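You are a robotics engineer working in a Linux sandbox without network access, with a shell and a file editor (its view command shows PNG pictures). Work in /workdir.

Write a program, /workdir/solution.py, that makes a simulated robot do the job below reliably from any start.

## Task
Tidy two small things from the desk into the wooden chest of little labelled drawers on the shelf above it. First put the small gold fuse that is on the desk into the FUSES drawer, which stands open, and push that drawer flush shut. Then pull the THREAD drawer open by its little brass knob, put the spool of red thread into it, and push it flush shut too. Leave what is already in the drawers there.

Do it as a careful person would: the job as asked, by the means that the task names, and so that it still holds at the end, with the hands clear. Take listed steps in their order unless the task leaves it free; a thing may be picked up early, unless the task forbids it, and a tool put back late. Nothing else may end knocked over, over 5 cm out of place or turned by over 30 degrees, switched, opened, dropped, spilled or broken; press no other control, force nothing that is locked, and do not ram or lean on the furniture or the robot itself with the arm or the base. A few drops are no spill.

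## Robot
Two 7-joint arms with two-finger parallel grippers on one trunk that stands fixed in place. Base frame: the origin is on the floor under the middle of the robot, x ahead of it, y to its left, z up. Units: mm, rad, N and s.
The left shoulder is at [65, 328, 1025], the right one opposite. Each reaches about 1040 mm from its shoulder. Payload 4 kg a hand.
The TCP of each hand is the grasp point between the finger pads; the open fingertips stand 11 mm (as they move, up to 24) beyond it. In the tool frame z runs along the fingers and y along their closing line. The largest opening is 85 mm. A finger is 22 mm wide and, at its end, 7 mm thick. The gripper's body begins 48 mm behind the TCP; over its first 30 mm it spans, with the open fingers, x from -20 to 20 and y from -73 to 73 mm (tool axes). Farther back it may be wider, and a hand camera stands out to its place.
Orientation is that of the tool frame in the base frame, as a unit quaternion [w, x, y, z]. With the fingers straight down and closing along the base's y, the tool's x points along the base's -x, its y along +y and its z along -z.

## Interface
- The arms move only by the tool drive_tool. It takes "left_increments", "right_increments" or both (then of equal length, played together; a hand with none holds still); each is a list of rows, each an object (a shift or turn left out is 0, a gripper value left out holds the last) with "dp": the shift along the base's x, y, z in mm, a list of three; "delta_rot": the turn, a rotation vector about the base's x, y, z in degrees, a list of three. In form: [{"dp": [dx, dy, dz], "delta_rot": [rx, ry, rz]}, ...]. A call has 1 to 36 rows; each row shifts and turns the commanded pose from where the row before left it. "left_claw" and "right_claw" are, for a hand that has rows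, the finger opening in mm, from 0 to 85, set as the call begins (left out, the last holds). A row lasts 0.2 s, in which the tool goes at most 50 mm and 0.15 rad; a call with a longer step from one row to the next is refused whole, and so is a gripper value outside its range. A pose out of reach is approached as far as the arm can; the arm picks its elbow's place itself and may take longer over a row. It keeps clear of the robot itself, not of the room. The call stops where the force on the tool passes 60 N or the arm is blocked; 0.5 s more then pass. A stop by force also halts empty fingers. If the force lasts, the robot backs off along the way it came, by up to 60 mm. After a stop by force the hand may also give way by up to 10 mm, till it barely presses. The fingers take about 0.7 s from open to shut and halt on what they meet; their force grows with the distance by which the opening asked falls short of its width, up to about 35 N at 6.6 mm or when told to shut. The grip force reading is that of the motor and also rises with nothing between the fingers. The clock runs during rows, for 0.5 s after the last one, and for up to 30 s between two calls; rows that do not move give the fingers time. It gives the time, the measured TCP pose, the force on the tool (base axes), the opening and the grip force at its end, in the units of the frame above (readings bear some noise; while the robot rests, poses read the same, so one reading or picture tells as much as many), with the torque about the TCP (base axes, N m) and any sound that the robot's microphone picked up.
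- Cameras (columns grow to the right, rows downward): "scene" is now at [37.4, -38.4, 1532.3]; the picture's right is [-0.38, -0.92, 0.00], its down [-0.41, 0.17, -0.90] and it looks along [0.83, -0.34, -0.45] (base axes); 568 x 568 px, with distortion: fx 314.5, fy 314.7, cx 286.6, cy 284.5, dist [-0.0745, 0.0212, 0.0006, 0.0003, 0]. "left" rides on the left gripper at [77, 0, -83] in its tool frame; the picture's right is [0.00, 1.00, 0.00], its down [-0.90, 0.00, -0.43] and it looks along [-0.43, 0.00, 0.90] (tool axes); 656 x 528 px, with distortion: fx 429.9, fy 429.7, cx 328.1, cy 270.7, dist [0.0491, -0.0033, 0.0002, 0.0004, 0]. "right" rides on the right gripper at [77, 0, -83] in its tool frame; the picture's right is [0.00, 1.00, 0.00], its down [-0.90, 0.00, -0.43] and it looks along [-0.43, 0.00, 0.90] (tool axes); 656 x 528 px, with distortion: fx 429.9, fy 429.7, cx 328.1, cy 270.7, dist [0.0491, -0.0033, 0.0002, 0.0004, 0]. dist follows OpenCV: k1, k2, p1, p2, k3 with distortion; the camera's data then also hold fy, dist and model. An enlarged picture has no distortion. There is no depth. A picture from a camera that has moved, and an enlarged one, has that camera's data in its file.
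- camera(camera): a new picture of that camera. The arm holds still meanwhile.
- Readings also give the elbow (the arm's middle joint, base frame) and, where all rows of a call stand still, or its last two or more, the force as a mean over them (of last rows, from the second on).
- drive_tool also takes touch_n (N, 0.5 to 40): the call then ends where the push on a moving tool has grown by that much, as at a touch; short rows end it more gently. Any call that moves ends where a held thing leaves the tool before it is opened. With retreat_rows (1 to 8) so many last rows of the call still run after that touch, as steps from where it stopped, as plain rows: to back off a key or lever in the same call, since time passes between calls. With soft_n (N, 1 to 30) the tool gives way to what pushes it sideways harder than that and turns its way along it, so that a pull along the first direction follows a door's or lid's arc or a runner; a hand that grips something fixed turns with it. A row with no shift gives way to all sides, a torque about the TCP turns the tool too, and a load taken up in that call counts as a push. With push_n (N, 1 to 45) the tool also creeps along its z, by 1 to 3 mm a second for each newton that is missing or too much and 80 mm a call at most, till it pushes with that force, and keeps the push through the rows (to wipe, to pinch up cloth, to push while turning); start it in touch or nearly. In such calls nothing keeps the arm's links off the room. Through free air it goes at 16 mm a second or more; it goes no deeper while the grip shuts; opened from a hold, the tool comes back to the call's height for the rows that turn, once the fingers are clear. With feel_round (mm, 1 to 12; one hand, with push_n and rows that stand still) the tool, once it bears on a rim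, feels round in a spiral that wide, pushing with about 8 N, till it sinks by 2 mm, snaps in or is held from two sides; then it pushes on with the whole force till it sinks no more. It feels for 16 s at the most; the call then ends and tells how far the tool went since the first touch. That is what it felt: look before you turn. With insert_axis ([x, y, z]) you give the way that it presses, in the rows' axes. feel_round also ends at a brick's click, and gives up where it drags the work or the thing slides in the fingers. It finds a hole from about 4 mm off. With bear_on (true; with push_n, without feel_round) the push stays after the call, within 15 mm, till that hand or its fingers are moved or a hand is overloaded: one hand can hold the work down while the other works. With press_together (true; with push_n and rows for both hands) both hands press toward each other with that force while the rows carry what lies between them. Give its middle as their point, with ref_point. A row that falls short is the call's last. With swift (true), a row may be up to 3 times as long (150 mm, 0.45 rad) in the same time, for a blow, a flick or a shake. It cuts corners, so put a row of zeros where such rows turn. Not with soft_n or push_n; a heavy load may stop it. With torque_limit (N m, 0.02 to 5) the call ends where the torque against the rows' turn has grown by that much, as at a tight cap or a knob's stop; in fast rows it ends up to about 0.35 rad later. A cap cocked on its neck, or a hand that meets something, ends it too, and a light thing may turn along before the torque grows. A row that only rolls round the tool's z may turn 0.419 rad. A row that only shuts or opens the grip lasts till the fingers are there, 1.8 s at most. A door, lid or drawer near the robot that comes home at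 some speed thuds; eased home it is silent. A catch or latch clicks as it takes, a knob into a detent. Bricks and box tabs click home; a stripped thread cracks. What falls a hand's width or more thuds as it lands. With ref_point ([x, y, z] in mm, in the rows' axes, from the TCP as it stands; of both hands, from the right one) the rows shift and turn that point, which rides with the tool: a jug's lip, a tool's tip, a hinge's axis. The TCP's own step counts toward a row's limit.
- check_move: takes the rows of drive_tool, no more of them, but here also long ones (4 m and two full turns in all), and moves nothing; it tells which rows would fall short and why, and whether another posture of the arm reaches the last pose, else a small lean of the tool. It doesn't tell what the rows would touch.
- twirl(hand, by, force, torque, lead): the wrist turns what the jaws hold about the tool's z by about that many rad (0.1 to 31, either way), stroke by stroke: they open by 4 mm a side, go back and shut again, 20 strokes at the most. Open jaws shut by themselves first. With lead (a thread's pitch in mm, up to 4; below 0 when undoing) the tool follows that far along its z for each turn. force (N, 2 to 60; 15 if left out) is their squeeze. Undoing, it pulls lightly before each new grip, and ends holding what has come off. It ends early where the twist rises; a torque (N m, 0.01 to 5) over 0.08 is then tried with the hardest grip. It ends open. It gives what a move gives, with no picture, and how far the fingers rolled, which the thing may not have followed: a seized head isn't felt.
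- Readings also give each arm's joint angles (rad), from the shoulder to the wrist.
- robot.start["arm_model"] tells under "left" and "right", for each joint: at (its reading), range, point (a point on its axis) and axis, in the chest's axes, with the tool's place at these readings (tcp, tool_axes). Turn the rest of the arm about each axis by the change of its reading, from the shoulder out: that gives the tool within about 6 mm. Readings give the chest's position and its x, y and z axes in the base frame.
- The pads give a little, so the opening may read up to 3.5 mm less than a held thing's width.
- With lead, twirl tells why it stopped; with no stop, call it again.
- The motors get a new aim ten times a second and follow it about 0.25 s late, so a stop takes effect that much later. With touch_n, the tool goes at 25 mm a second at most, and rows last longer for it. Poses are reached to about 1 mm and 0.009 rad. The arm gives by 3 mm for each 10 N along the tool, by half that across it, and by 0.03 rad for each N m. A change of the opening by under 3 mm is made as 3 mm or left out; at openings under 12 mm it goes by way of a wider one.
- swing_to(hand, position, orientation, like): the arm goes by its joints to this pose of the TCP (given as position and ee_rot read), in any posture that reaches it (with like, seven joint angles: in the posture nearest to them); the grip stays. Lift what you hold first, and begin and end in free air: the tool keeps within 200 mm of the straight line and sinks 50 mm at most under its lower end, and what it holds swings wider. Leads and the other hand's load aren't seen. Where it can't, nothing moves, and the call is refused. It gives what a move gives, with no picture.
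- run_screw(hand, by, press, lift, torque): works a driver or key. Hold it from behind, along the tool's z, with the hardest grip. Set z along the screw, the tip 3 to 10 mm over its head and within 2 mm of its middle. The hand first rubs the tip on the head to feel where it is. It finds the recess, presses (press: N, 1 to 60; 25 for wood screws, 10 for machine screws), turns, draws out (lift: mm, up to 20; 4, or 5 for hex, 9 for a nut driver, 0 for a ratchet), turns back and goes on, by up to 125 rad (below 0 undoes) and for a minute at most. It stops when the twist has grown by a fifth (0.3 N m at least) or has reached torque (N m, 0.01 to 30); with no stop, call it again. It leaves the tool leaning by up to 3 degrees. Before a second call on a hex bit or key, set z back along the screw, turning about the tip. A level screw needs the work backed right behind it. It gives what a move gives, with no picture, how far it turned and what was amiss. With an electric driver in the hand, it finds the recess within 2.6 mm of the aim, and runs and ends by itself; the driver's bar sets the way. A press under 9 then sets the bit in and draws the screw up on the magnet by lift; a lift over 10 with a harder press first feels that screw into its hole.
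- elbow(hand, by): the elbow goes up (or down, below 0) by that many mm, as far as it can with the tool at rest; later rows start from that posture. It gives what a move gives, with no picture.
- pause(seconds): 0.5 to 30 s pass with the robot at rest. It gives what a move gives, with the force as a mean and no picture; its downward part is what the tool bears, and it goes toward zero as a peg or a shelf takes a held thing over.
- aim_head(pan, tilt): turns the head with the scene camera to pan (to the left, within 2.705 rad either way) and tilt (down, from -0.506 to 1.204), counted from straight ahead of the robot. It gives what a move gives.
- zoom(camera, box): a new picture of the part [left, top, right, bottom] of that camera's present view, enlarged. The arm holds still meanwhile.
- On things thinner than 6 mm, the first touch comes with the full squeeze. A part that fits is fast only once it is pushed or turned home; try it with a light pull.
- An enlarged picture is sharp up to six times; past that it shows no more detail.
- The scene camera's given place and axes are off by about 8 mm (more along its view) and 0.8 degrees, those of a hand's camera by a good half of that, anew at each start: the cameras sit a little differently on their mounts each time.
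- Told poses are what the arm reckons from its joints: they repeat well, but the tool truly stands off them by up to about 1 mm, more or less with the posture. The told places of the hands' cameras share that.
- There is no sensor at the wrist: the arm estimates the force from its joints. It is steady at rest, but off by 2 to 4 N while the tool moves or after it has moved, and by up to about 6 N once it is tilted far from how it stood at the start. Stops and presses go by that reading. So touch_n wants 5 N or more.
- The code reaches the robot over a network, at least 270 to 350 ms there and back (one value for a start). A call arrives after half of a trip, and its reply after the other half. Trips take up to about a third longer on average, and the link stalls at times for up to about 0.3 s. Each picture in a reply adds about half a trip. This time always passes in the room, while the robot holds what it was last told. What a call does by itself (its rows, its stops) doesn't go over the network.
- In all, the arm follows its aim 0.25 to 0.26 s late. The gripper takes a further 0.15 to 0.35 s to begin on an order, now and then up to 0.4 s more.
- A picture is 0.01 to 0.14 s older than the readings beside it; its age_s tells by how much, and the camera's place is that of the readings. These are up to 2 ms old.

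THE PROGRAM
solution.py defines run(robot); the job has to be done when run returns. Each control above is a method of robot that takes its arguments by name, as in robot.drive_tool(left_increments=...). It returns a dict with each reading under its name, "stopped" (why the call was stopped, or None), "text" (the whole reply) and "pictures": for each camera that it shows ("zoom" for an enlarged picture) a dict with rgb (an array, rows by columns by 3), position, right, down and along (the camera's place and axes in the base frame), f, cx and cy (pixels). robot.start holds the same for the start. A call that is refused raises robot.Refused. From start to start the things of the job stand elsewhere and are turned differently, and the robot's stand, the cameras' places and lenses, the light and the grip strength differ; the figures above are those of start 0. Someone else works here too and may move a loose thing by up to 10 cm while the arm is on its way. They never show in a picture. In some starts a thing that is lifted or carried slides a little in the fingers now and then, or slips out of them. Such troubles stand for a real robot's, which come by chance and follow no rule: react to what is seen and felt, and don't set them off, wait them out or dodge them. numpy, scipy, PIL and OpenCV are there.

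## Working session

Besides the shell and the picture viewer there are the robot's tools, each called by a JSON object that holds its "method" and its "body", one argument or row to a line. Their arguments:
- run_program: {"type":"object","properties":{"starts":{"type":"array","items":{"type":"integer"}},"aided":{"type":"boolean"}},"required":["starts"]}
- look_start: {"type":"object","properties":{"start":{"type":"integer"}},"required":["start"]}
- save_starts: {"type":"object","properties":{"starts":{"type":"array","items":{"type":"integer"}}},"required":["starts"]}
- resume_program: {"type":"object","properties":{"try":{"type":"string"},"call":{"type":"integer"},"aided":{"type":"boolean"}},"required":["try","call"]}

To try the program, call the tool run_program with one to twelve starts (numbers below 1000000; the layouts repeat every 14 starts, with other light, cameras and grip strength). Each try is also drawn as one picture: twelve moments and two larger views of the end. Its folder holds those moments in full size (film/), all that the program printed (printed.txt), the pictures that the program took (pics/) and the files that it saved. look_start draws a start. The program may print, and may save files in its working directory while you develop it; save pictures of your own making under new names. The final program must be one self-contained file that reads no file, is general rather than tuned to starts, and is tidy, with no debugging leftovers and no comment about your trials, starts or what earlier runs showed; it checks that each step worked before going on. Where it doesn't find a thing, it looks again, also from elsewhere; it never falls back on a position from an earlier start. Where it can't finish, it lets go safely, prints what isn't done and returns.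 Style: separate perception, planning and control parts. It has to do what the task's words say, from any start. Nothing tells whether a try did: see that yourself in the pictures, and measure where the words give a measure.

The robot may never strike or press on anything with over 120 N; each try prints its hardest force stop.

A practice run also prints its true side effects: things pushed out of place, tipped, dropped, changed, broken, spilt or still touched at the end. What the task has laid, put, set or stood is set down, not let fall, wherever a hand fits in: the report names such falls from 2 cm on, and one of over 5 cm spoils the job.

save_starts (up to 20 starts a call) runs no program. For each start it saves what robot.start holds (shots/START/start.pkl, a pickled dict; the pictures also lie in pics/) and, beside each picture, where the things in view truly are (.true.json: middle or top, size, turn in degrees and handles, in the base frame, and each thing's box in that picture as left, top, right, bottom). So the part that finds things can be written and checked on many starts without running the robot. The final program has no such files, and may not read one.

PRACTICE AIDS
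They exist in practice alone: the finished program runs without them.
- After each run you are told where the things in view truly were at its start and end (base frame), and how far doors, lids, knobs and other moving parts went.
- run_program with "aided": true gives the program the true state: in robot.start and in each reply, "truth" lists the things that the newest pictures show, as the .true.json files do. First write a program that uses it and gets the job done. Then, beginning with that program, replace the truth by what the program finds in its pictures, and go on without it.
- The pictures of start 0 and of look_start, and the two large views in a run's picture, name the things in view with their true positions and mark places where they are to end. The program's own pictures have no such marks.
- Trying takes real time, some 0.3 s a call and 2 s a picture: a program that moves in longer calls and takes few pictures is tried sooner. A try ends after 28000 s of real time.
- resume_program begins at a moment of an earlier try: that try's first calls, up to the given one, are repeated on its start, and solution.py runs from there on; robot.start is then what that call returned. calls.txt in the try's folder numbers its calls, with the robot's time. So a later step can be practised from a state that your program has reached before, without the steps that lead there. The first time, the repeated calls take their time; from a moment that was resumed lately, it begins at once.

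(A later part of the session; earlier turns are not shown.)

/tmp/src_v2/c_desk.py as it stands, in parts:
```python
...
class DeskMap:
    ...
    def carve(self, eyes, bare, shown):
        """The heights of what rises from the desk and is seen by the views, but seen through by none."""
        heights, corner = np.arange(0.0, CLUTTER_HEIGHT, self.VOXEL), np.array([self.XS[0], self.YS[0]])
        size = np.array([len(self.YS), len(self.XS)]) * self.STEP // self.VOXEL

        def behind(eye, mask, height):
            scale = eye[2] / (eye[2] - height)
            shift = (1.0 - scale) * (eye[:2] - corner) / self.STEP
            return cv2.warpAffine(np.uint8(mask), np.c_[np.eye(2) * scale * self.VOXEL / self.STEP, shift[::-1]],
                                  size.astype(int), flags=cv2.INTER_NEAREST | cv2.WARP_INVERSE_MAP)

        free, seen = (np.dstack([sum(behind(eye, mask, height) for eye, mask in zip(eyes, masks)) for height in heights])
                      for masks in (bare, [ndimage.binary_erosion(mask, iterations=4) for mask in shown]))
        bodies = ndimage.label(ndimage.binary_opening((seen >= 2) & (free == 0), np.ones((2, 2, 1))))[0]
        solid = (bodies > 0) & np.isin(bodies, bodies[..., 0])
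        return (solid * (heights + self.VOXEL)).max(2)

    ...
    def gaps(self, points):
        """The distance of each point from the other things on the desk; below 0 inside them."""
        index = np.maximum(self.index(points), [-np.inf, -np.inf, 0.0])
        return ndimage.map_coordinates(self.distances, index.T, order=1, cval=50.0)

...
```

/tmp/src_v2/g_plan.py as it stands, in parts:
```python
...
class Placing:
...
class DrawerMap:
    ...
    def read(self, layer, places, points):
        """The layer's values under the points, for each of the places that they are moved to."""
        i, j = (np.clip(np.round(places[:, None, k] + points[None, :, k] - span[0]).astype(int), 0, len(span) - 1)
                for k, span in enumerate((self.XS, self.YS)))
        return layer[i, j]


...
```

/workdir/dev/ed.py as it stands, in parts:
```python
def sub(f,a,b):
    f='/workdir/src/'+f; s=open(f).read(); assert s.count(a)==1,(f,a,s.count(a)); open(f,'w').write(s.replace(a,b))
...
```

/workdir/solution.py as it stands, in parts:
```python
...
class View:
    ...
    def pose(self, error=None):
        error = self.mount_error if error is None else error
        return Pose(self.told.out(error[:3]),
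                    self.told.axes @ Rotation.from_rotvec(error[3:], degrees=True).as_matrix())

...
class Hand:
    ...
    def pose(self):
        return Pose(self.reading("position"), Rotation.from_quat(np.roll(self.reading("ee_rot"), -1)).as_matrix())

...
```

```bash
cd /workdir && cat src/f_arm.py
```

```text
# ======================================================================================
# Planning: the arm and the room that it needs
# ======================================================================================

CAMERA_PLACE, CAMERA_ALONG = np.array([77.0, 0.0, -83.0]), unit([-0.43, 0.0, 0.90])
LINK_RADIUS, IDLE_ARM_RADIUS = 50.0, 90.0
MAX_BEND = 112.0
STIFFNESS = np.array([2.0, 0.0, 5.0, 0.0, 0.7, 0.0, 0.7])     # of each joint, against leaving its easy angle
EASY_BENDS, PARK_BENDS = (0.3, 1.5, 0.7), (-0.3, 2.15, 0.7)
HUB_BENDS = ((-0.15, 2.3, -0.25), (-0.25, 1.95, 0.25))      # with the wrist bent a little up, and a little down
LADEN_STAGE = 1.2       # rad; the most that a joint of a laden arm turns in one swing
LADEN_TWIST = 0.8       # rad; the most that its wrist is twisted while it bends over
TRAVEL_HEIGHT = 190.0   # of the fingers, over the clutter on the desk
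CLOSE_EYES = ((-215.0, -45.0, 340.0), (-185.0, 65.0, 340.0), (-50.0, 50.0, 330.0), (-80.0, -60.0, 330.0))
SIDE_EYES = ((-60.0, -170.0, 330.0), (-90.0, -290.0, 315.0), (-330.0, 0.0, 310.0),
             (-90.0, 290.0, 315.0), (-60.0, 170.0, 330.0))


def looking_at(target, heading, pitch, distance, roll=0.0):
    """The tool pose whose camera looks at the target from that distance."""
    axes = tool_axes(heading, pitch, roll)
    return Pose(target - axes @ (CAMERA_PLACE + distance * CAMERA_ALONG), axes)


class Arm:
    """The measures of one arm, and its postures with the elbow up."""

    def __init__(self, start, side):
        model = start["arm_model"][side]
        trunk = Pose(np.array(start["chest position"]), np.array(start["chest axes"]).T)
        self.pivots, self.axes = trunk.out(model["point"]), np.array([unit(trunk.axes @ a) for a in model["axis"]])
        self.angles, self.limits = np.array(model["at"]), np.array(model["range"]).T + [[0.02], [-0.02]]
        self.tool = Pose(trunk.out(model["tcp"]), trunk.axes @ np.array(model["tool_axes"]).T)
        self.shoulder = self.pivots[1]
        links = np.diff([*self.pivots[1::2], self.tool.origin], axis=0)
        self.upper, self.fore, self.hand = np.linalg.norm(links, axis=1)
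        self.idle_arm = None    # points along the middle of the other arm

    def untwisted(self, heading, bends):
        """Joint angles with the whole arm in one upright plane, and shoulder, elbow and wrist bent by so much."""
        shoulder, elbow, wrist = bends
        return np.array([np.radians(heading) * self.axes[0, 2], shoulder, 0.0, elbow, 0.0, wrist, 0.0])

    def tool_at(self, angles):
        origin, axes = self.tool.origin, self.tool.axes
        spins = Rotation.from_rotvec(self.axes * (angles - self.angles)[:, None]).as_matrix()
        for pivot, spin in zip(self.pivots[::-1], spins[::-1]):
            origin, axes = pivot + spin @ (origin - pivot), spin @ axes
        return Pose(origin, axes)

    def postures(self, pose):
        """Joint angles for the pose with the elbow up, the least twisted first."""
        easy = self.untwisted(self.heading_to(pose.origin), EASY_BENDS)

        def misses(angles):
            tool = self.tool_at(angles)
            return np.r_[tool.origin - pose.origin, 150.0 * (tool.axes - pose.axes).ravel(),
                         STIFFNESS * (angles - easy)]

        found = []
        for wrist in ((0, 0.7, 0), (1.3, -0.7, -1.3), (-1.3, -0.7, 1.3), (0, 0.7, 2.4), (0, 0.7, -2.4)):
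            fit = least_squares(misses, np.r_[easy[:4], wrist], bounds=self.limits, max_nfev=40, ftol=1e-4)
            if np.abs(fit.fun[:12]).max() < 4.0 and all(np.abs(fit.x - other).max() > 0.5 for other in found):
                found.append(fit.x)
        return sorted(found, key=lambda angles: np.sum((angles - easy)[::2] ** 4))

    def heading_to(self, point):
        return heading_of(point - self.shoulder)

    def wrist(self, pose):
        return pose.origin - self.hand * pose.axes[:, 2]

    def elbow(self, pose):
        span = self.wrist(pose) - self.shoulder
        length, along = np.linalg.norm(span), unit(span)
        ahead = min((self.upper ** 2 - self.fore ** 2 + length ** 2) / (2 * length), self.upper)
        return self.shoulder + ahead * along + np.sqrt(self.upper ** 2 - ahead ** 2) * unit(UP - along[2] * along)

    def bend(self, pose):
        return np.degrees(np.arccos(np.clip(unit(self.wrist(pose) - self.elbow(pose)) @ pose.axes[:, 2], -1, 1)))

    def spare_reach(self, pose):
        """How far the wrist is from the limits of its stretch and fold; below 0 when out of reach."""
        length = np.linalg.norm(self.wrist(pose) - self.shoulder)
        spare = min(self.upper + self.fore - 12.0 - length, length - 265.0)
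        return spare if spare < 0 else min(spare, 3.0 * (MAX_BEND - self.bend(pose)))

    def link_middles(self, pose):
        return np.linspace(self.wrist(pose), self.elbow(pose), 8)


def chest_boxes(chest):
    """Opposite corners, in the chest's frame, of the wall, the shelf, the knobs and the open drawers."""
    far, lowest = 5000.0, CELL[1] * min(row for _, row in chest.cells)
    boxes = [[(DRAWER_LENGTH, -far, -far), (far, far, far)],
             [(0.0, -far, lowest - SHELF_DROP - BRACKET_DROP), (far, far, far)],
             [(-SHELF_LEDGE, -far, lowest - SHELF_DROP), (far, far, lowest + UNDERSIDE_Z - 5.0)]]
    side, wall, knob = DRAWER_HALF_WIDTH, DRAWER_WALL, KNOB_RADIUS
    for cell in chest.cells:
        opening = chest.openings.get(cell, 0.0)
        parts = [[(-KNOB_LENGTH, -knob, KNOB_Z - knob), (0.0, knob, KNOB_Z + knob)]]
        if opening > 1.0:
            parts += [[(0.0, -side, UNDERSIDE_Z), (wall, side, RIM_Z)],
                      [(0.0, -side, UNDERSIDE_Z), (opening, wall - side, RIM_Z)],
                      [(0.0, side - wall, UNDERSIDE_Z), (opening, side, RIM_Z)],
                      [(0.0, -side, UNDERSIDE_Z), (opening, side, FLOOR_Z)]]
        boxes += list(np.add(parts, [-opening, *(CELL * cell)]))
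    return np.array(boxes)


def chest_clearance(chest, points):
    """The least distance from the points to the chest, its shelf and the wall (up to 90)."""
    local, least = chest.frame.into(points), 90.0
    boxes = chest_boxes(chest)
    near = ((boxes[:, 0] < local.max(0) + least) & (boxes[:, 1] > local.min(0) - least)).all(1)
    for low, high in boxes[near]:
        least = min(least, np.sqrt((np.maximum(np.maximum(low - local, local - high), 0.0) ** 2).sum(1).min()))
    return least


def between(poses, step, spin=0.12):
    """Poses in small steps along the way through the given ones, without the first."""
    steps = []
    for start, end in zip(poses, poses[1:]):
        shift, angle = start.distance(end)
        count = max(1, int(np.ceil(max(shift / step, angle / spin))))
        steps += [start.toward(end, (k + 1) / count) for k in range(count)]
    return steps


def room_at(arm, chest, pose, shape):
    """The clearance of a hand with that shape, and of its forearm, from the chest and from the idle arm."""
    def clearance(points):
        return min(chest_clearance(chest, points), cdist(points, arm.idle_arm).min() - IDLE_ARM_RADIUS)

    return min(clearance(pose.out(shape)), clearance(arm.link_middles(pose)) - LINK_RADIUS + 10.0)


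def way_length(poses):
    return sum(start.distance(end)[0] + 1.0 for start, end in zip(poses, poses[1:]))


def routes(arm, chest, start, goal, shape):
    """Ways from the start to the goal that are in reach and clear: first with a wide berth, and the shortest first."""
    shape = shape[::5]
    room = min(room_at(arm, chest, start, shape), room_at(arm, chest, goal, shape)) - 2.0
    spare = min(0.0, arm.spare_reach(start), arm.spare_reach(goal)) - 1.0
    first, last = chest.frame.into([start.origin, goal.origin])
    middle = (first + last) / 2

    def via(x, y, z, share):
        return Pose(chest.frame.out([x, y, z]), start.toward(goal, share).axes)

    ways = [[]]
    for x in (-130.0, -190.0, -250.0, -320.0, -400.0):
        ways += [[via(x, y, z, share)] for y in (middle[1], middle[1] - 150.0, middle[1] + 150.0)
                 for z in (first[2], middle[2], last[2]) for share in (0.0, 0.5, 1.0)]
        ways += [[via(min(x, first[0]), first[1], first[2] + rise * (last[2] - first[2]), 0.0),
                  via(min(x, last[0]), last[1], last[2], 1.0)] for rise in (0.0, 0.4)]
    ways.sort(key=lambda way: way_length([start, *way, goal]))
    for berth in (min(room, 42.0), min(room, 15.0)):
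        for way in ways:
            steps = between([start, *way, goal], 25.0)
            if all(arm.spare_reach(pose) >= spare for pose in steps) and \
                    all(room_at(arm, chest, pose, shape) >= berth for pose in steps):
                yield [*way, goal]


def swing_is_clear(arm, chest, start, goal, shape):
    """Whether all joints can turn together between two (pose, joint angles), well clear of chest and desk."""
    (first, now), (last, angles) = start, goal
    margin = min(38.0, room_at(arm, chest, first, shape) - 3.0, room_at(arm, chest, last, shape) - 3.0)
    lowest = min(pose.out(shape)[:, 2].min() for pose in (first, last))
    lowest -= np.clip(lowest - USUAL_DESK_Z - CLUTTER_HEIGHT - 20.0, 20.0, 42.0)
    shares = np.linspace(0.0, 1.0, 5 + int(np.abs(angles - now).max() / 0.08))
    offset = first.origin - arm.tool_at(now).origin
    path = (arm.tool_at(now + share * (angles - now)).shifted(offset) for share in shares)
    return margin > 10.0 and all(np.linalg.norm(pose.origin - first.toward(last, share).origin) < 160.0
                                 and pose.out(shape)[:, 2].min() > lowest
                                 and room_at(arm, chest, pose, shape) > margin - 3.0
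                                 for pose, share in zip(path, shares))


def laden_stages(arm, chest, start, goal, shape):
    """The stops by which a laden hand makes a swing, or None: the robot leads it from stop to stop in straight lines."""
    (first, now), (last, angles) = start, goal
    if now[5] * angles[5] < 0.0 and max(abs(now[4]), abs(angles[4])) > LADEN_TWIST:
        return None
    postures = np.linspace(now, angles, 2 + int(np.abs(angles - now).max() / LADEN_STAGE))
    stops = [(arm.tool_at(posture), posture) for posture in postures[1:-1]] + [goal]
    berth = min(35.0, room_at(arm, chest, first, shape) - 6.0, room_at(arm, chest, last, shape) - 6.0)
    steps = between([first] + [pose for pose, _ in stops], 25.0)
    return stops if all(room_at(arm, chest, pose, shape) > berth for pose in steps) else None


def plan_swings(arm, chest, now, start, goal, shape, laden):
    """Lists of stops (pose, joint angles), best first, by which to swing to the goal and arrive little twisted.

    The wrist may turn over on the straight way, or else at a hub before the shoulder, with the arm untwisted.
    """
    heading = arm.heading_to((start.origin + goal.origin) / 2)
    hubs = sorted((arm.untwisted(heading, bends) for bends in HUB_BENDS), key=lambda hub: hub[5] * now[5] < 0.0)
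    places = [(start, [now]), *((start.toward(goal, share), None) for share in (0.25, 0.5, 0.75)),
              *((arm.tool_at(hub), [hub]) for hub in hubs), (goal, None)]
    last = len(places) - 1

    @lru_cache(None)
    def stops(k):
        pose, postures = places[k]
        return [(pose, angles) for angles in postures or arm.postures(pose)]

    def ways_to(stop, before):
        for choice, other in enumerate(stops(before)):
            if swing_is_clear(arm, chest, other, stop, shape[::5]) and first_way_to(before, choice) is not None:
                stages = laden_stages(arm, chest, other, stop, shape[::5]) if laden else [stop]
                if stages:
                    yield first_way_to(before, choice) + stages

    @lru_cache(None)
    def first_way_to(k, choice):
        return next((way for before in range(k) for way in ways_to(stops(k)[choice], before)), None) if k else []

    def cost(way):
        return np.abs(way[-1][1][2::2]).max() + 0.1 * len(way) + way_length([start] + [pose for pose, _ in way]) / 800

    for stop in stops(last)[:1]:
        yield from ways_to(stop, 0)
    yield from sorted((way for rank, stop in enumerate(stops(last)) for before in range(0 if rank else 1, last)
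                       for way in ways_to(stop, before)), key=cost)


def first_in_reach(arm, chest, poses):
    """The first of the poses that the arm reaches with the open hand well clear of the chest, or None."""
    shape = hand_points(WIDE_OPEN)[::5]
    return next((pose for pose in poses
                 if arm.spare_reach(pose) > 10.0 and room_at(arm, chest, pose, shape) > 17.0), None)


def label_viewpoints(arm, chest, cell):
    """Poses from which to see the labels near a drawer, turned about all axes to show the camera's mount."""
    middle = np.mean([chest.slot(other).origin for other in chest.cells], axis=0)
    target = 0.55 * chest.slot(cell).origin + 0.45 * middle
    heading = chest.heading + np.clip(wrap(arm.heading_to(target) - chest.heading) / 2, -12.0, 12.0)
    turns = [(0, 12, 0), (-25, 5, 35), (-30, 25, 0), (-25, 0, -40), (0, 25, -35), (25, 5, -35), (30, 25, 0), (25, 0, 40)]
    poses = [first_in_reach(arm, chest, (looking_at(target, heading + share * yaw, share * pitch, distance, roll)
                                         for share in (1.0, 0.6) for distance in (310.0, 270.0)))
             for yaw, pitch, roll in turns]
    return [pose for pose in poses if pose is not None]


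def search_viewpoints(arm, chest, focus):
    """Poses from which to look over the desk, beginning near a spot on it: first from afar, then from other sides."""
    first = chest.frame.into(focus)
    spots = [chest.frame.out([x, first[1] + y, first[2]]) for y in (0.0, 250.0, -250.0, 500.0, -500.0)
             for x in ([first[0]] if abs(y) > 300.0 else [first[0], -60.0 if first[0] < -150.0 else -300.0])]
    for swerve, pitches, distances in ((0.0, (30.0, 40.0, 50.0), (560.0, 480.0, 420.0)),
                                       (40.0, (45.0, 35.0, 55.0), (420.0, 480.0)),
                                       (-40.0, (45.0, 35.0, 55.0), (420.0, 480.0))):
        for spot in sorted(spots, key=lambda spot: abs(chest.frame.into(spot)[0] - first[0])):
            pose = first_in_reach(arm, chest, (looking_at(spot, arm.heading_to(spot) + swerve, pitch, distance)
                                               for distance in distances for pitch in pitches))
            if pose is not None:
                yield pose


def survey_viewpoints(arm, chest, spot, eyes):
    """Poses with the camera at these places about a spot on the desk, to see it and the ground before it."""
    natural = wrap(arm.heading_to(spot) - chest.heading)
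    frame = Pose(spot, turn("z", chest.heading + 0.5 * natural))

    def tries(eye):
        for back in (0.0, 60.0, -50.0):
            place = frame.out(np.subtract(eye, [back, 0.0, 0.0]))
            for share in (0.16, 0.08):
                heading = heading_of(frame.axes[:, 0]) - share * eye[1]
                ahead, _, height = (frame.out([-50.0, 0.0, 0.0]) - place) @ turn("z", heading)
                pitch = min(np.degrees(np.arctan2(-height, ahead) + np.arcsin(CAMERA_ALONG[0])), 50.0)
                for more in (0.0, 12.0, -12.0, 22.0):
                    axes = tool_axes(heading, pitch + more)
                    yield Pose(place - axes @ CAMERA_PLACE, axes)

    return [pose for pose in (first_in_reach(arm, chest, tries(eye)) for eye in eyes) if pose is not None]


def drawer_viewpoints(arm, chest, cell):
    """Poses from which to see a drawer's label aslant, together with the labels around it."""
    drawer = chest.drawer(cell)
    target = (drawer.origin + chest.slot(cell).origin) / 2 + 35.0 * UP
    lean = np.clip(wrap(arm.heading_to(target) - chest.heading), -15.0, 15.0)
    poses = (looking_at(target, chest.heading + yaw, pitch, distance)
             for distance, pitch in ((250.0, 12.0), (290.0, 5.0)) for yaw in (lean, lean - 20.0, lean + 20.0))
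    return [pose for pose in poses if first_in_reach(arm, chest, [pose])]


def inside_viewpoints(arm, chest, cell):
    """Poses from which to see down into an open drawer."""
    drawer = chest.drawer(cell)
    target = drawer.out([chest.openings[cell] / 2 + 5.0, 0.0, RIM_Z - 25.0])
    lean = np.clip(wrap(arm.heading_to(target) - chest.heading), -10.0, 10.0)
    poses = (looking_at(target, chest.heading + yaw, pitch, distance) for pitch in (36.0, 30.0, 24.0, 18.0)
             for distance in (190.0, 175.0) for yaw in (lean, lean - 20.0, lean + 20.0))
    return [pose for pose in poses if first_in_reach(arm, chest, [pose])]


def knob_grip(chest, cell, opening):
    """The pose of a hand that holds the knob of a drawer at that opening."""
    axes = tool_axes(chest.heading, 15.0)
    return Pose(chest.drawer(cell, opening).out([-KNOB_HEAD, 0.0, KNOB_Z]) - 12.0 * axes[:, 2], axes)


def knob_touch(chest, cell, opening):
    """The pose of a shut hand whose fingertips touch the knob of a drawer at that opening."""
    axes = tool_axes(chest.heading, 6.0)
    return Pose(chest.drawer(cell, opening).out([-KNOB_LENGTH, 0.0, KNOB_Z]) - fingertip(0.0) * axes[:, 2], axes)
```

```bash
cd /workdir && cat src/g_plan.py src/m_control.py
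```

```text
# ======================================================================================
# Planning: grips, and places in a drawer
# ======================================================================================

PAD_SPARE = 7.0     # by which a thing may stand off its place and still be caught by the pads


@dataclass
class Hold:
    """A thing as it sits between the fingers."""
    kind: Kind
    pose: Pose      # in the tool frame
    width: float

    @property
    def release_opening(self):
        return round(self.width + 5.0)

    @property
    def bite(self):
        """How far the pads reach past the thing's axis, near the end that they hold."""
        ends = self.pose.out(np.outer([-1.0, 1.0], UP) * (self.kind.half_height - 5.0))
        return fingertip(self.width) - ends[np.abs(ends[:, 0]).argmin(), 2]

    def points(self):
        return self.pose.out(self.kind.points())


@dataclass
class Grip:
    hold: Hold
    pose: Pose
    opening: int
    clearance: float
    for_drawer: bool    # whether the thing can go into the drawer as it is then held
    cost: float
    high: Pose = None


@dataclass
class Placing:
    front: Pose
    over: Pose
    low: Pose
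    pitch: float
    fall: float
    gap: float


def standing_hold(kind, pitch, height, flipped=False):
    """The hold on a standing thing with the pads' lowest corner at that height, and nearly on its axis."""
    sign, level = (-1.0 if flipped else 1.0), height - kind.half_height
    width = 2 * max(radius for _, radius, *ends in kind.parts if max(sign * np.array(ends)) > level + 1.0)
    axes, slope, length = tool_axes(0.0, pitch), np.tan(np.radians(np.clip(pitch, 1.0, 89.0))), kind.half_height - level
    beyond = max(0.0, PAD_SPARE - length * slope) - max(0.0, PAD_SPARE - length / slope)
    tool = Pose([beyond, 0.0, level] - axes @ [-PAD_HALF_WIDTH, 0.0, fingertip(width)], axes)
    return Hold(kind, Pose(tool.into(np.zeros(3)), axes.T @ turn("x", 180.0 * flipped)), width)


def grip_poses(arm, kind, thing, desk_z, drawer_pitch, height):
    """All ways to take a resting thing, each with its pitch against the thing and its swerve from the arm's line."""
    natural = arm.heading_to(thing.origin)
    if not is_lying(thing):
        for pitch in np.r_[drawer_pitch + np.array([0.0, 4.0, 8.0]), np.arange(88.0, drawer_pitch + 12.0, -9.0)]:
            hold = standing_hold(kind, pitch, height, flipped=thing.axes[2, 2] < 0)
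            for swerve in np.arange(-120.0, 121.0, 6.0):
                axes = tool_axes(natural + swerve, pitch)
                yield hold, Pose(thing.origin - axes @ hold.pose.origin, axes), pitch, swerve
        return
    for flipped in (False, True):
        top = thing.axes[:, 2] * (-1.0 if flipped else 1.0)
        side = unit(np.cross(UP, top))
        down = np.cross(side, top)
        for pitch in np.r_[drawer_pitch, drawer_pitch - 8.0, 20.0, 10.0, 0.0, -15.0, -30.0, -45.0]:
            hold = standing_hold(kind, pitch, kind.lying_grip, flipped)
            axes = np.c_[down, side, top] @ tool_axes(0.0, pitch)
            pose = Pose(thing.origin - axes @ hold.pose.origin, axes)
            lowest = pose.out(np.vstack(finger_parts(round(hold.width))))[:, 2].min()
            pose = pose.shifted((desk_z + 2.5 - lowest) * down / down[2])
            yield (Hold(kind, Pose(pose.into(thing.origin), hold.pose.axes), hold.width), pose, pitch,
                   wrap(heading_of(top) - natural))


def raised(arm, chest, pose, shape):
    """The pose lifted clear of the clutter as far as the shelf and the arm's reach allow, or None."""
    for rise in (TRAVEL_HEIGHT, 155.0, 120.0, 90.0):
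        steps = between([pose, pose.shifted(rise * UP)], 40.0)
        if all(arm.spare_reach(step) > 0.0 and room_at(arm, chest, step, shape[::5]) > 12.0 for step in [pose] + steps):
            return steps[-1]
    return None


def plan_grips(arm, chest, desk, kind, thing, drawer_pitch, failed):
    """Grips, best first: clear of the other things, unlike those that failed, and at the pitch for the drawer."""
    grips, desk_z = [], desk.frame.origin[2]
    for rank, height in enumerate(kind.grip_heights):
        for hold, pose, pitch, swerve in grip_poses(arm, kind, thing, desk_z, drawer_pitch, height):
            tilt = abs(pitch - drawer_pitch)
            doubt = sum(np.exp(-(shift / 40.0) ** 2 - (angle / 0.3) ** 2) for shift, angle in map(pose.distance, failed))
            for play in (8.0, 4.0) if arm.spare_reach(pose) > 0.0 else ():
                opening = round((2 * kind.radius if is_lying(thing) else hold.width) + 2 * play)
                points = pose.out(hand_points(opening))
                behind_fingers = pose.into(points)[:, 2] < -30.0
                clearance = min(desk.gaps(points).min(), points[behind_fingers, 2].min() - desk_z)
                cost = (0.4 * max(0.0, 14.0 - clearance) ** 2 + 300.0 * doubt + 15.0 * tilt / kind.max_tilt
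                        + 60.0 * (tilt > kind.max_tilt) + 0.04 * abs(swerve) + 3.0 * rank + (8.0 - play)
                        + 0.05 * max(0.0, 60.0 - arm.spare_reach(pose))
                        + is_lying(thing) * max(0.0, 7.0 - hold.bite) ** 2)
                grips.append(Grip(hold, pose, opening, clearance, tilt <= kind.max_tilt, cost))
    for grip in sorted(grips, key=lambda grip: grip.cost):
        grip.high = raised(arm, chest, grip.pose, hand_points(grip.opening))
        if grip.high is not None:
            yield grip


def plan_moves_aside(arm, chest, desk, grip, drawer_pitch):
    """Poses (high, low), best first, that set a thing down where it can be taken anew for the drawer."""
    kind, middle = grip.hold.kind, grip.pose.out(grip.hold.pose.origin)
    spot = np.r_[desk.roomiest_spot()[:2], middle[2]]
    shape, options = hand_points(grip.opening), []
    for spin in np.arange(-120.0, 121.0, 15.0):
        low = Pose(spot + turn("z", spin) @ (grip.pose.origin - middle), turn("z", spin) @ grip.pose.axes)
        high, clearance = raised(arm, chest, low, shape), desk.gaps(low.out(shape)).min()
        if high is not None and clearance > 5.0:
            ease = max(arm.spare_reach(pose) - 0.3 * abs(swerve) for _, pose, pitch, swerve in
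                       grip_poses(arm, kind, Pose(spot, low.axes @ grip.hold.pose.axes), desk.frame.origin[2],
                                  drawer_pitch, kind.grip_heights[0]) if pitch == drawer_pitch)
            options.append((0.1 * abs(spin) - min(ease, 40.0) - min(clearance, 20.0), high, low))
    return [option[1:] for option in sorted(options, key=lambda option: option[0])]


class DrawerMap:
    """An open drawer from above, in its own frame: what a hand must keep over, and a thing beside."""

    XS, YS = np.arange(-60.0, 200.0), np.arange(-130.0, 131.0)
    MARGIN = 2.5

    def __init__(self, opening, spools):
        x, y = np.meshgrid(self.XS, self.YS, indexing="ij")
        side, margin = np.abs(y), self.MARGIN
        to_walls = np.minimum(x - DRAWER_WALL, DRAWER_HALF_WIDTH - DRAWER_WALL - side)
        to_spools = np.min([np.hypot(x - a, y - b) - SPOOL.radius for a, b in spools] + [to_walls + 99.0], axis=0)
        self.gap = np.minimum(to_walls, to_spools)
        on_drawer = (x > -margin) & (side < DRAWER_HALF_WIDTH + margin)
        self.ground = margin + np.select([on_drawer & (to_walls < margin), to_spools < margin, on_drawer],
                                         [RIM_Z, FLOOR_Z + 2 * SPOOL.half_height, FLOOR_Z], KNOB_Z + KNOB_RADIUS)
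        off_knob = np.abs(y - CELL[0] * np.round(y / CELL[0])) - KNOB_RADIUS
        self.overhung = x > opening - 2 * margin - KNOB_LENGTH * (off_knob < 2 * margin)

    def read(self, layer, places, points):
        """The layer's values under the points, for each of the places that they are moved to."""
        i, j = (np.clip(np.round(places[:, None, k] + points[None, :, k] - span[0]).astype(int), 0, len(span) - 1)
                for k, span in enumerate((self.XS, self.YS)))
        return layer[i, j]


def underside(points, depth):
    """The lowest of the points in each small square of the ground, within that depth of the very lowest."""
    points = points[np.argsort(points[:, 2])]
    points = points[points[:, 2] < points[0, 2] + depth]
    return points[np.unique(np.round(points[:, 0] / 2.0) * 1000 + np.round(points[:, 1] / 2.0), return_index=True)[1]]


def plan_placings(arm, chest, cell, spools, hold_at):
    """Ways, best first, to let a thing go low and upright on free floor; hold_at gives the hold for a pitch."""
    drawer, opening = chest.drawer(cell), chest.openings[cell]
    chart, natural = DrawerMap(opening, spools), wrap(arm.heading_to(drawer.origin) - chest.heading)
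    grid = np.dstack(np.meshgrid(np.arange(20.0, opening - 10.0, 2.0), np.arange(-28.0, 29.0))).reshape(-1, 2)
    roomy = chart.read(chart.gap, grid, np.zeros((1, 2)))[:, 0]
    grid = grid[roomy > min(hold_at(30.0).kind.radius + 1.0, roomy.max() - 1.0) + max(0.0, roomy.max() - 25.0)]
    options = []
    for pitch in np.arange(15.0, 50.0, 3.0):
        hold = hold_at(pitch)
        shape = np.vstack([hand_points(hold.release_opening), *finger_parts(round(hold.width))[::5]])
        for yaw in np.arange(-54.0, 55.0, 6.0):
            axes = tool_axes(yaw, pitch)
            hand, thing = ((points - hold.pose.origin) @ axes.T for points in (shape, hold.points()))
            tilt = np.degrees(np.arccos(min(1.0, abs((axes @ hold.pose.axes)[2, 2]))))
            over_z = RIM_Z + max(14.0 - thing[:, 2].min(), 6.0 - hand[:, 2].min())

            def tool_at(x, y, z):
                return Pose(drawer.out([x, y, z] - axes @ hold.pose.origin), drawer.axes @ axes)

            if arm.spare_reach(tool_at(30.0, 0.0, over_z)) < -10.0:
                continue
            gaps = chart.read(chart.gap, grid, underside(thing, 50.0)).min(1)
            places, gaps = grid[gaps > 1.5], gaps[gaps > 1.5]
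            both = np.vstack([hand, thing])
            upper = both[(both[:, 0] > -25.0) & (both[:, 2] + over_z > CELL[1] + KNOB_Z - KNOB_RADIUS - 5.0)]
            free = ~chart.read(chart.overhung, places, upper[::3]).any(1)
            places, gaps, lower = places[free], gaps[free], underside(hand, 45.0)
            rest_z = FLOOR_Z - thing[:, 2].min()
            low_z = np.maximum((chart.read(chart.ground, places, lower) - lower[:, 2]).max(1), rest_z + 1.0)
            costs = (low_z - rest_z + 0.25 * np.maximum(0.0, 11.0 - gaps) ** 2 + 12.0 * (tilt / hold.kind.max_tilt) ** 2
                     + 0.03 * abs(yaw - natural))
            for k in np.argsort(costs)[:150:3]:
                over, low = tool_at(*places[k], over_z), tool_at(*places[k], low_z[k])
                front = over.shifted(-(places[k, 0] + 85.0) * drawer.axes[:, 0])
                spare = arm.spare_reach(over)
                if spare > 0.0:
                    options.append((costs[k] + 0.2 * max(0.0, 15.0 - spare), shape, hold,
                                    Placing(front, over, low, pitch, low_z[k] - rest_z, gaps[k])))
    for _, shape, hold, placing in sorted(options, key=lambda option: option[0]):
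        if all(arm.spare_reach(pose) > 0.0 and room_at(arm, chest, pose, np.vstack([shape, hold.points()])) > 1.5
               for pose in between([placing.low, placing.low, placing.over, placing.front], 15.0)):
            yield placing


# ======================================================================================
# Control
# ======================================================================================

PARK_HEADING = 32.0     # outward
MAX_ROWS = 36
BUMP = 14.0
EMPTY_OPENING = 12.0
ROUGHLY = 10.0          # by which a move away from something may fall short


class Link:
    """The calls to the robot, with its newest readings."""

    def __init__(self, robot):
        self.robot, self.start, self.readings = robot, robot.start, robot.start

    def call(self, name, **arguments):
        try:
            reply = getattr(self.robot, name)(**arguments)
        except self.robot.Refused as refusal:
            raise NoWay(f"{name} was refused: {refusal}") from None
        if "left_position" in reply and name != "check_move":
            self.readings = reply
        return reply


class Head:
    def __init__(self, link):
        self.link = link

    def look(self, pan, tilt):
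        self.link.call("aim_head", pan=float(np.radians(pan)), tilt=float(np.radians(tilt)))
        return View(self.link.call("camera", camera="scene")["pictures"]["scene"])

    def enlarge(self, view, points):
        """A closer picture of the part of the present view that holds the points."""
        pixels = view.project(points)
        half = min(np.ptp(pixels, axis=0).max(), view.size.min() - 2) / 2
        middle = np.clip((pixels.min(0) + pixels.max(0)) / 2, half, view.size - 1 - half)
        box = [int(value) for value in np.r_[middle - half, middle + half]]
        return View(self.link.call("zoom", camera="scene", box=box)["pictures"]["zoom"])


class Hand:
    """One arm with its gripper and its camera."""

    def __init__(self, link, side):
        self.link, self.side, self.arm = link, side, Arm(link.start, side)
        self.mount_error = np.zeros(6)
        self.hold = None
        self.park_posture = self.arm.untwisted(PARK_HEADING * np.sign(self.arm.shoulder[1]), PARK_BENDS)
        self.park_pose = self.arm.tool_at(self.park_posture)

    def reading(self, name):
        return np.array(self.link.readings[f"{self.side}_{name}"], float)

    @property
    def pose(self):
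        return Pose(self.reading("position"), Rotation.from_quat(np.roll(self.reading("ee_rot"), -1)).as_matrix())

    @property
    def opening(self):
        return float(self.reading("opening"))

    @property
    def shape(self):
        points = hand_points(round(self.opening))
        return points if self.hold is None else np.vstack([points, self.hold.points()])

    @property
    def middle_line(self):
        """Points from the fingers along the hand and the forearm to the elbow."""
        wrist = self.arm.wrist(self.pose)
        return np.vstack([np.linspace(self.pose.origin, wrist, 7), np.linspace(wrist, self.reading("elbow"), 7)])

    def look(self):
        view = View(self.link.call("camera", camera=self.side)["pictures"][self.side], self.mount_error)
        view.hide([self.pose.out(part) for part in finger_parts(round(self.opening))])
        return view

    # ---- the fingers

    def set_opening(self, opening):
        self.hold = None
        self.link.call("drive_tool", **{f"{self.side}_increments": [{}], f"{self.side}_claw": float(opening)})

    def close_on(self, hold):
        """Shut the fingers; tells whether they met something as wide as the thing."""
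        self.set_opening(0.0)
        if hold.width - 8.0 < self.opening < 2 * hold.kind.radius + 3.0:
            self.hold = replace(hold, width=max(hold.width, self.opening))
        return self.hold is not None

    def order(self, name, **arguments):
        """Have the arm move, and make sure that what it held is still there; tells why it stopped, or None."""
        stopped = self.link.call(name, **arguments)["stopped"]
        if self.hold is not None:
            if stopped:
                self.link.call("pause", seconds=0.5)
            if self.opening < EMPTY_OPENING:
                kind, self.hold = self.hold.kind, None
                raise Missed(f"the {kind.name} slipped from the fingers", self.pose.origin)
        return stopped

    # ---- straight moves

    def rows(self, poses):
        return {f"{self.side}_increments": [
            {"dp": (end.origin - start.origin).tolist(),
             "delta_rot": Rotation.from_matrix(end.axes @ start.axes.T).as_rotvec(degrees=True).tolist()}
            for start, end in zip([self.pose] + poses, poses)]}

    def can_follow(self, poses):
        return not self.link.call("check_move", **self.rows(poses)).get(f"{self.side} hand would fall short")

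    def drive(self, poses, step=30.0, **options):
        """Go through the poses; tells why the robot stopped, or None."""
        steps = between([self.pose] + poses, step)
        for first in range(0, len(steps), MAX_ROWS):
            stopped = self.order("drive_tool", **self.rows(steps[first:first + MAX_ROWS]), **options)
            if stopped:
                return stopped
        return None

    def move(self, poses, step=30.0, within=3.0):
        """Go through the poses in free air, and make sure that the last is reached."""
        for way in (poses, poses[-1:]):
            stopped = self.drive(way, step)
            if stopped:
                raise Trouble(f"the {self.side} arm was stopped: {stopped}")
            shift, angle = self.pose.distance(poses[-1])
            if (shift < within and angle < 0.03) or shift > 25.0:
                break
        if max(shift, 100.0 * angle) > max(within, 4.0):
            raise Trouble(f"the {self.side} hand fell {shift:.0f} mm short")

    def rise_to(self, pose):
        """Go straight up to the height of the pose."""
        self.move([Pose(np.r_[self.pose.origin[:2], pose.origin[2]], pose.axes)], step=12.0, within=ROUGHLY)

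    # ---- longer ways

    def swing(self, pose, angles):
        """Go by the joints; tells whether the robot took the order."""
        orientation = np.roll(Rotation.from_matrix(pose.axes).as_quat(), 1)
        try:
            stopped = self.order("swing_to", hand=self.side, position=pose.origin.tolist(),
                                 orientation=orientation.tolist(), like=list(map(float, angles)))
        except NoWay:
            return False
        if stopped:
            raise Trouble(f"the {self.side} arm was stopped: {stopped}")
        return True

    def go_direct(self, chest, goal):
        """Go by the joints, or else in a straight line and back again if that is barred; tells whether it got there."""
        start, angles, laden = self.pose, self.reading("joint angles"), self.hold is not None
        for swings in islice(plan_swings(self.arm, chest, angles, start, goal, self.shape, laden), 4):
            made = list(takewhile(lambda stop: self.swing(*stop), swings))
            if made:
                return len(made) == len(swings)
        if not self.can_follow([goal]):
            return False
        if self.drive([goal], touch_n=BUMP):
            self.drive([start])
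        return self.pose.distance(goal)[0] < 4.0 and self.pose.distance(goal)[1] < 0.04

    def travel(self, chest, goal):
        """Go to the goal round the chest, its shelf and the idle arm; tells whether there was a way."""
        for rank in (0, 0, 1, 5, 20):
            way = next(islice(routes(self.arm, chest, self.pose, goal, self.shape), rank, None), None)
            if way is None:
                return False
            if all(self.go_direct(chest, pose) for pose in way):
                return True
        return False

    def views_from(self, chest, poses):
        """A picture from each of the poses that can be reached."""
        return (self.look() for pose in poses if self.travel(chest, pose))
```

```bash
cd /workdir && cat src/[a-z]_*.py > /tmp/clean.py && awk 'length>120{print FILENAME": "FNR": "length}' src/*.py && cat > dev/lint.py <<'EOF'
import ast, sys, re, collections
src = open(sys.argv[1]).read()
tree = ast.parse(src)
names = collections.Counter()
for n in ast.walk(tree):
    if isinstance(n, ast.Name) and isinstance(n.ctx, ast.Load): names[n.id] += 1
    if isinstance(n, ast.Attribute) and isinstance(n.ctx, ast.Load): names[n.attr] += 1
    if isinstance(n, ast.keyword) and n.arg: names['kw:'+n.arg] += 1
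for n in ast.walk(tree):
    if isinstance(n, (ast.FunctionDef, ast.ClassDef)) and not names[n.name] and not n.name.startswith('__'): print('unused def', n.name)
    if isinstance(n, (ast.Import, ast.ImportFrom)):
        for a in n.names:
            if not names[(a.asname or a.name).split('.')[0]]: print('unused import', a.name)
    if isinstance(n, ast.Name) and isinstance(n.ctx, ast.Store) and not names[n.id] and n.id != '_': print('unused name', n.id, n.lineno)
    if isinstance(n, ast.Attribute) and isinstance(n.ctx, ast.Store) and not names[n.attr]: print('unused attr', n.attr, n.lineno)
for f in ast.walk(tree):
    if isinstance(f, ast.FunctionDef):
        loads = {n.id for n in ast.walk(f) if isinstance(n, ast.Name) and isinstance(n.ctx, ast.Load)}
        for n in ast.walk(f):
            if isinstance(n, ast.Name) and isinstance(n.ctx, ast.Store) and n.id not in loads and n.id != '_': print('unused local', f.name, n.id, n.lineno)
        for a in f.args.args:
            if a.arg not in loads and a.arg != 'self': print('unused arg', f.name, a.arg)
for c in ast.walk(tree):
    if isinstance(c, ast.ClassDef):
        for n in c.body:
            if isinstance(n, ast.AnnAssign):
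                k = len(re.findall(r'\.'+n.target.id+r'\b', src))
                if k == 0: print('unused field', c.name, n.target.id)
EOF
python3 dev/lint.py /tmp/clean.py; grep -n "\.fall\|\.gap\b\|\.pitch\|\.width" /tmp/clean.py; cat dev/trace.py; cat dev/sum.sh
```

```text
src/c_desk.py: 106: 121
src/f_arm.py: 185: 121
src/f_arm.py: 244: 121
src/g_plan.py: 99: 121
unused def run
unused name fall 1195
unused field Placing fall
1166:        return round(self.width + 5.0)
1172:        return fingertip(self.width) - ends[np.abs(ends[:, 0]).argmin(), 2]
1227:            lowest = pose.out(np.vstack(finger_parts(round(hold.width))))[:, 2].min()
1229:            yield (Hold(kind, Pose(pose.into(thing.origin), hold.pose.axes), hold.width), pose, pitch,
1250:                opening = round((2 * kind.radius if is_lying(thing) else hold.width) + 2 * play)
1292:        self.gap = np.minimum(to_walls, to_spools)
1318:    roomy = chart.read(chart.gap, grid, np.zeros((1, 2)))[:, 0]
1323:        shape = np.vstack([hand_points(hold.release_opening), *finger_parts(round(hold.width))[::5]])
1335:            gaps = chart.read(chart.gap, grid, underside(thing, 50.0)).min(1)
1448:        if hold.width - 8.0 < self.opening < 2 * hold.kind.radius + 3.0:
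1449:            self.hold = replace(hold, width=max(hold.width, self.opening))
1824:                grip = self.choose_grip(site, model.pitch)
1827:                    focus = self.set_down(plan_moves_aside(hand.arm, chest, site.desk, grip, model.pitch))
# ---- development trace
import json, pickle, time, traceback
np.set_printoptions(precision=1, suppress=True, linewidth=200)
_log = open("trace.txt", "w"); _n = [0]; TRUTH = {}
def LOG(*a):
    print(*a, file=_log, flush=True)
LAST = []
def _upd(r):
    if r.get("truth"): LAST[:] = r["truth"]
    for t in r.get("truth", []):
        if t["name"] == "thread spool":
            if "centre" not in t: continue
            if t["centre"][2] > 1200 and t["centre"][2] < 1263: continue
        TRUTH[t["name"]] = t
_call = Link.call
def _traced(self, name, **a):
    _n[0] += 1; q0 = self.readings.get(a.get("hand", "") + "_joint angles"); t0 = self.readings["time_s"]
    try: r = _call(self, name, **a)
    except Trouble as e:
        LOG(_n[0], name, "REFUSED", str(e)[20:100], np.round(a.get("position", 0)), np.round(a.get("like", 0), 1).tolist()); raise
    _upd(r)
    side = a.get("hand") or ("left" if "left_increments" in a else "right" if "right_increments" in a else None)
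    opts = {k: v for k, v in a.items() if "increments" not in k and k not in ("position", "orientation", "like", "hand")}
    if name == "check_move":
        if any("short" in k for k in r): LOG(_n[0], name, r["text"][:160])
    elif side:
        LOG(_n[0], name[:5], side[0], len(a.get(side + "_increments", [])), opts or "", "t", r["time_s"], r[side + "_position"], "F", r[side + "_wrist_force"], "op", r[side + "_opening"],
            "q", np.round(r[side + "_joint angles"], 1).tolist(), "elz", round(r[side + "_elbow"][2]), r["stopped"] or "", ("dq %.2f off %.2f dt %.1f" % (np.abs(np.array(a["like"]) - q0).max(), np.abs(np.array(a["like"]) - r[side + "_joint angles"]).max(), r["time_s"] - t0)) if "like" in a else "", *[x for x in r["text"].split("\n") if "heard" in x])
    else: LOG(_n[0], name, opts)
    return r
Link.call = _traced
_t0 = time.process_time()
def _true(name):
    t = TRUTH.get(name); return None if t is None else np.array(t["centre"])
_NAME = {"fuse": "plug fuse", "spool": "thread spool"}
META = {"groups": []}; JOB = []
def _hook(owner, name, after):
    f = getattr(owner, name) if not isinstance(owner, dict) else owner[name]
    def g(*a, **k):
        n0 = _n[0]
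        try: r = f(*a, **k)
        except Trouble as e:
            LOG("##", name, "raised", type(e).__name__, e); raise
        try: after(r, n0, *a, **k)
        except Exception: LOG("## hook failed", traceback.format_exc()[-300:])
        return r
    if isinstance(owner, dict): owner[name] = g
    else: setattr(owner, name, g)
def _err(kind, p):
    t = _true(_NAME[kind.name]); return None if t is None else (p - t).round(1)
def _cal(r, n0, job, cell):
    JOB[:] = [job]; t = TRUTH.get("fuses drawer")
    if t and _n[0] > n0:
        a = unit(t["axis"]); o = np.array(t["handles"][0]) - a * t["now"]; c = job.chest
        LOG("## cal", job.hand.side, c.slot(job.cells["FUSES"]).into(o) - [-24, 0, -30], round(wrap(c.heading - heading_of(-a)), 2), job.hand.mount_error.round(2).tolist())
_hook(Job, "put_hand_to_work", _cal)
_hook(Job, "check_opening", lambda r, n0, job, word: LOG("## opening", word, round(r, 1), TRUTH.get(word.lower() + " drawer", {}).get("now")))
_hook(Job, "survey", lambda r, n0, job, kind, spot: LOG("## survey", kind.name, spot, "z", job.desk_z, r and ("free", round(float(r.desk.stands_free), 2), "lying" if is_lying(r.thing) else float(r.thing.axes[2, 2]), "err", _err(kind, r.thing.origin))))
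def _gr(r, n0, job, site, dp):
    g = r; kind = site.kind; LOG("## grip", kind.name, "head", round(wrap(heading_of(g.pose.axes[:, 2]) - job.chest.heading)), "pitch", round(np.degrees(np.arcsin(-g.pose.axes[2, 2]))), "/", dp, "op", g.opening, "clear %.1f cost %.0f" % (g.clearance, g.cost), g.for_drawer)
_hook(Job, "choose_grip", _gr)
for _k in ("pick_up", "set_down", "put_in", "pull_open", "push_shut", "locate"): _hook(Job, _k, lambda r, n0, *a, _k=_k: LOG("##", _k, "done; cpu", round(time.process_time() - _t0)))
_hook(globals(), "find_things", lambda r, n0, v, kind, *a: LOG("#  find", [(s.pose.origin[:2].round().tolist(), round(float(s.promise), 2), "L" * int(is_lying(s.pose))) for s in r[:3]]))
_hook(globals(), "fit_resting", lambda r, n0, vs, t, kind, st: (len(vs) > 1 or len(st) == 1) and LOG("## fit", len(vs), r.pose.origin, round(r.likeness, 2), "L" * int(is_lying(r.pose)), _err(kind, r.pose.origin)))
_hook(Job, "look_inside", lambda r, n0, job, word: LOG("## inside", word, [(t["name"][:6], job.chest.drawer(job.cells[word]).into(t["centre"]).round().tolist(), t.get("tilt")) for t in LAST if t["name"] in ("thread spool", "plug fuse") and "centre" in t and t["centre"][2] > 1200 and abs(job.chest.drawer(job.cells[word]).into(t["centre"])[1]) < 50]))
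_hook(globals(), "changed_area", lambda r, n0, *a: LOG("## inside changed", r))
_hook(globals(), "standing_spools", lambda r, n0, *a: LOG("## spools", np.round(r, 1).tolist()))
def _lg(self, opening, f=Hand.set_opening):
    job = JOB[0]; h = self.hold; cell = [c for c, o in job.chest.openings.items() if o > 50 and self.pose.origin[2] > 1200]
    if h is not None and cell:
        d = job.chest.drawer(cell[0]); P = d.into(self.pose.out(h.points())); t = _true(_NAME[h.kind.name])
        LOG("## release", h.kind.name, "at", d.into(self.pose.out(h.pose.origin)), "fall %.1f" % (P[:, 2].min() - FLOOR_Z), "pitch", round(np.degrees(np.arcsin(-self.pose.axes[2, 2]))), "yaw", round(wrap(heading_of(self.pose.axes[:, 2]) - job.chest.heading)))
    if h is not None and not cell: LOG("## release on desk", self.pose.out(h.points())[:, 2].min() - job.desk_z)
    f(self, opening)
Hand.set_opening = _lg
def _look(self, f=Hand.look):
    v = f(self); job = JOB[0] if JOB else None
    if job:
        if self.hold and _true(_NAME[self.hold.kind.name]) is not None:
            t = TRUTH[_NAME[self.hold.kind.name]]; LOG("## held off", np.array(t["centre"]) - self.pose.out(self.hold.pose.origin), "tilt", t.get("tilt"), "op", self.opening)
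        META["groups"].append(dict(n=_n[0], side=self.side, mount=self.mount_error.copy(), opening=self.opening, tool=(self.pose.origin, self.pose.axes), by=[s.name for s in traceback.extract_stack()[-4:-1]],
            hold=self.hold and (self.hold.kind.name, self.hold.pose.origin, self.hold.pose.axes), chest=(job.chest.origin, job.chest.heading, job.chest.cells, dict(job.chest.openings)), cells=job.cells, desk_z=job.desk_z, truth=dict(TRUTH)))
        pickle.dump(META, open("meta.pkl", "wb"))
    return v
Hand.look = _look
_run = run
def run(robot):
    _upd(robot.start)
    try: _run(robot)
    except Exception: print(traceback.format_exc()[-900:])
#!/bin/bash
# key lines of traces
for r in "$@"; do echo "== $r: $(grep -c ' swing ' /workdir/runs/$r/trace.txt) swings, max twist $(grep -oE ' q \[[^]]*\]' /workdir/runs/$r/trace.txt | tr -d 'q[],' | awk '{for(i=1;i<=7;i+=2){v=$i<0?-$i:$i; if(v>m[i])m[i]=v}} END{print m[1],m[3],m[5],m[7]}')"
grep -E "^## ($PAT|grip|release|inside|held|hook|.*raised)|REFUSED|check_move" /workdir/runs/$r/trace.txt | sed -E 's/^## //; s/array\(//g; s/np.float64//g; s/, /,/g; s/ +/ /g' | cut -c1-150; grep -oE "heard.{0,60}" /workdir/runs/$r/trace.txt; done
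```

```bash
cd /workdir && grep -n "\.fall\b\|\.gap\b" dev/*.py | grep -v "^dev/t[0-9]" | head; python3 - <<'EOF'
import sys
sys.path.insert(0,'dev')
from ed import *
sub('g_plan.py', """    pitch: float
    fall: float
    gap: float
""", """    pitch: float
""")
sub('g_plan.py', """                    options.append((costs[k] + 0.2 * max(0.0, 15.0 - spare), shape, hold,
                                    Placing(front, over, low, pitch, low_z[k] - rest_z, gaps[k])))""",
"""                    cost = costs[k] + 0.2 * max(0.0, 15.0 - spare)
                    options.append((cost, shape, hold, Placing(front, over, low, pitch)))""")
sub('g_plan.py', """            doubt = sum(np.exp(-(shift / 40.0) ** 2 - (angle / 0.3) ** 2) for shift, angle in map(pose.distance, failed))""",
"""            doubt = sum(np.exp(-(shift / 40.0) ** 2 - (spin / 0.3) ** 2) for shift, spin in map(pose.distance, failed))""")
sub('c_desk.py', """        free, seen = (np.dstack([sum(behind(eye, mask, height) for eye, mask in zip(eyes, masks)) for height in heights])
                      for masks in (bare, [ndimage.binary_erosion(mask, iterations=4) for mask in shown]))
""", """        def count(masks):
            return np.dstack([sum(behind(eye, mask, height) for eye, mask in zip(eyes, masks)) for height in heights])

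        free, seen = count(bare), count([ndimage.binary_erosion(mask, iterations=4) for mask in shown])
""")
sub('f_arm.py', '''"""The stops by which a laden hand makes a swing, or None: the robot leads it from stop to stop in straight lines."""''',
 '''"""The stops by which a laden hand makes a swing, or None; between them the robot leads it in straight lines."""''')
sub('f_arm.py', """    turns = [(0, 12, 0), (-25, 5, 35), (-30, 25, 0), (-25, 0, -40), (0, 25, -35), (25, 5, -35), (30, 25, 0), (25, 0, 40)]
""", """    turns = [(0, 12, 0), (-25, 5, 35), (-30, 25, 0), (-25, 0, -40),
             (0, 25, -35), (25, 5, -35), (30, 25, 0), (25, 0, 40)]
""")
EOF
awk 'length>120{print FILENAME": "FNR": "length}' src/*.py; cat src/[a-z]_*.py > solution.py; python3 dev/lint.py solution.py; python3 -m py_compile solution.py; cp solution.py dev/clean_v2.txt; python3 -c "print([(s, s%14) for s in range(100,114)])"
```

```text
unused def run
[(100, 2), (101, 3), (102, 4), (103, 5), (104, 6), (105, 7), (106, 8), (107, 9), (108, 10), (109, 11), (110, 12), (111, 13), (112, 0), (113, 1)]
```

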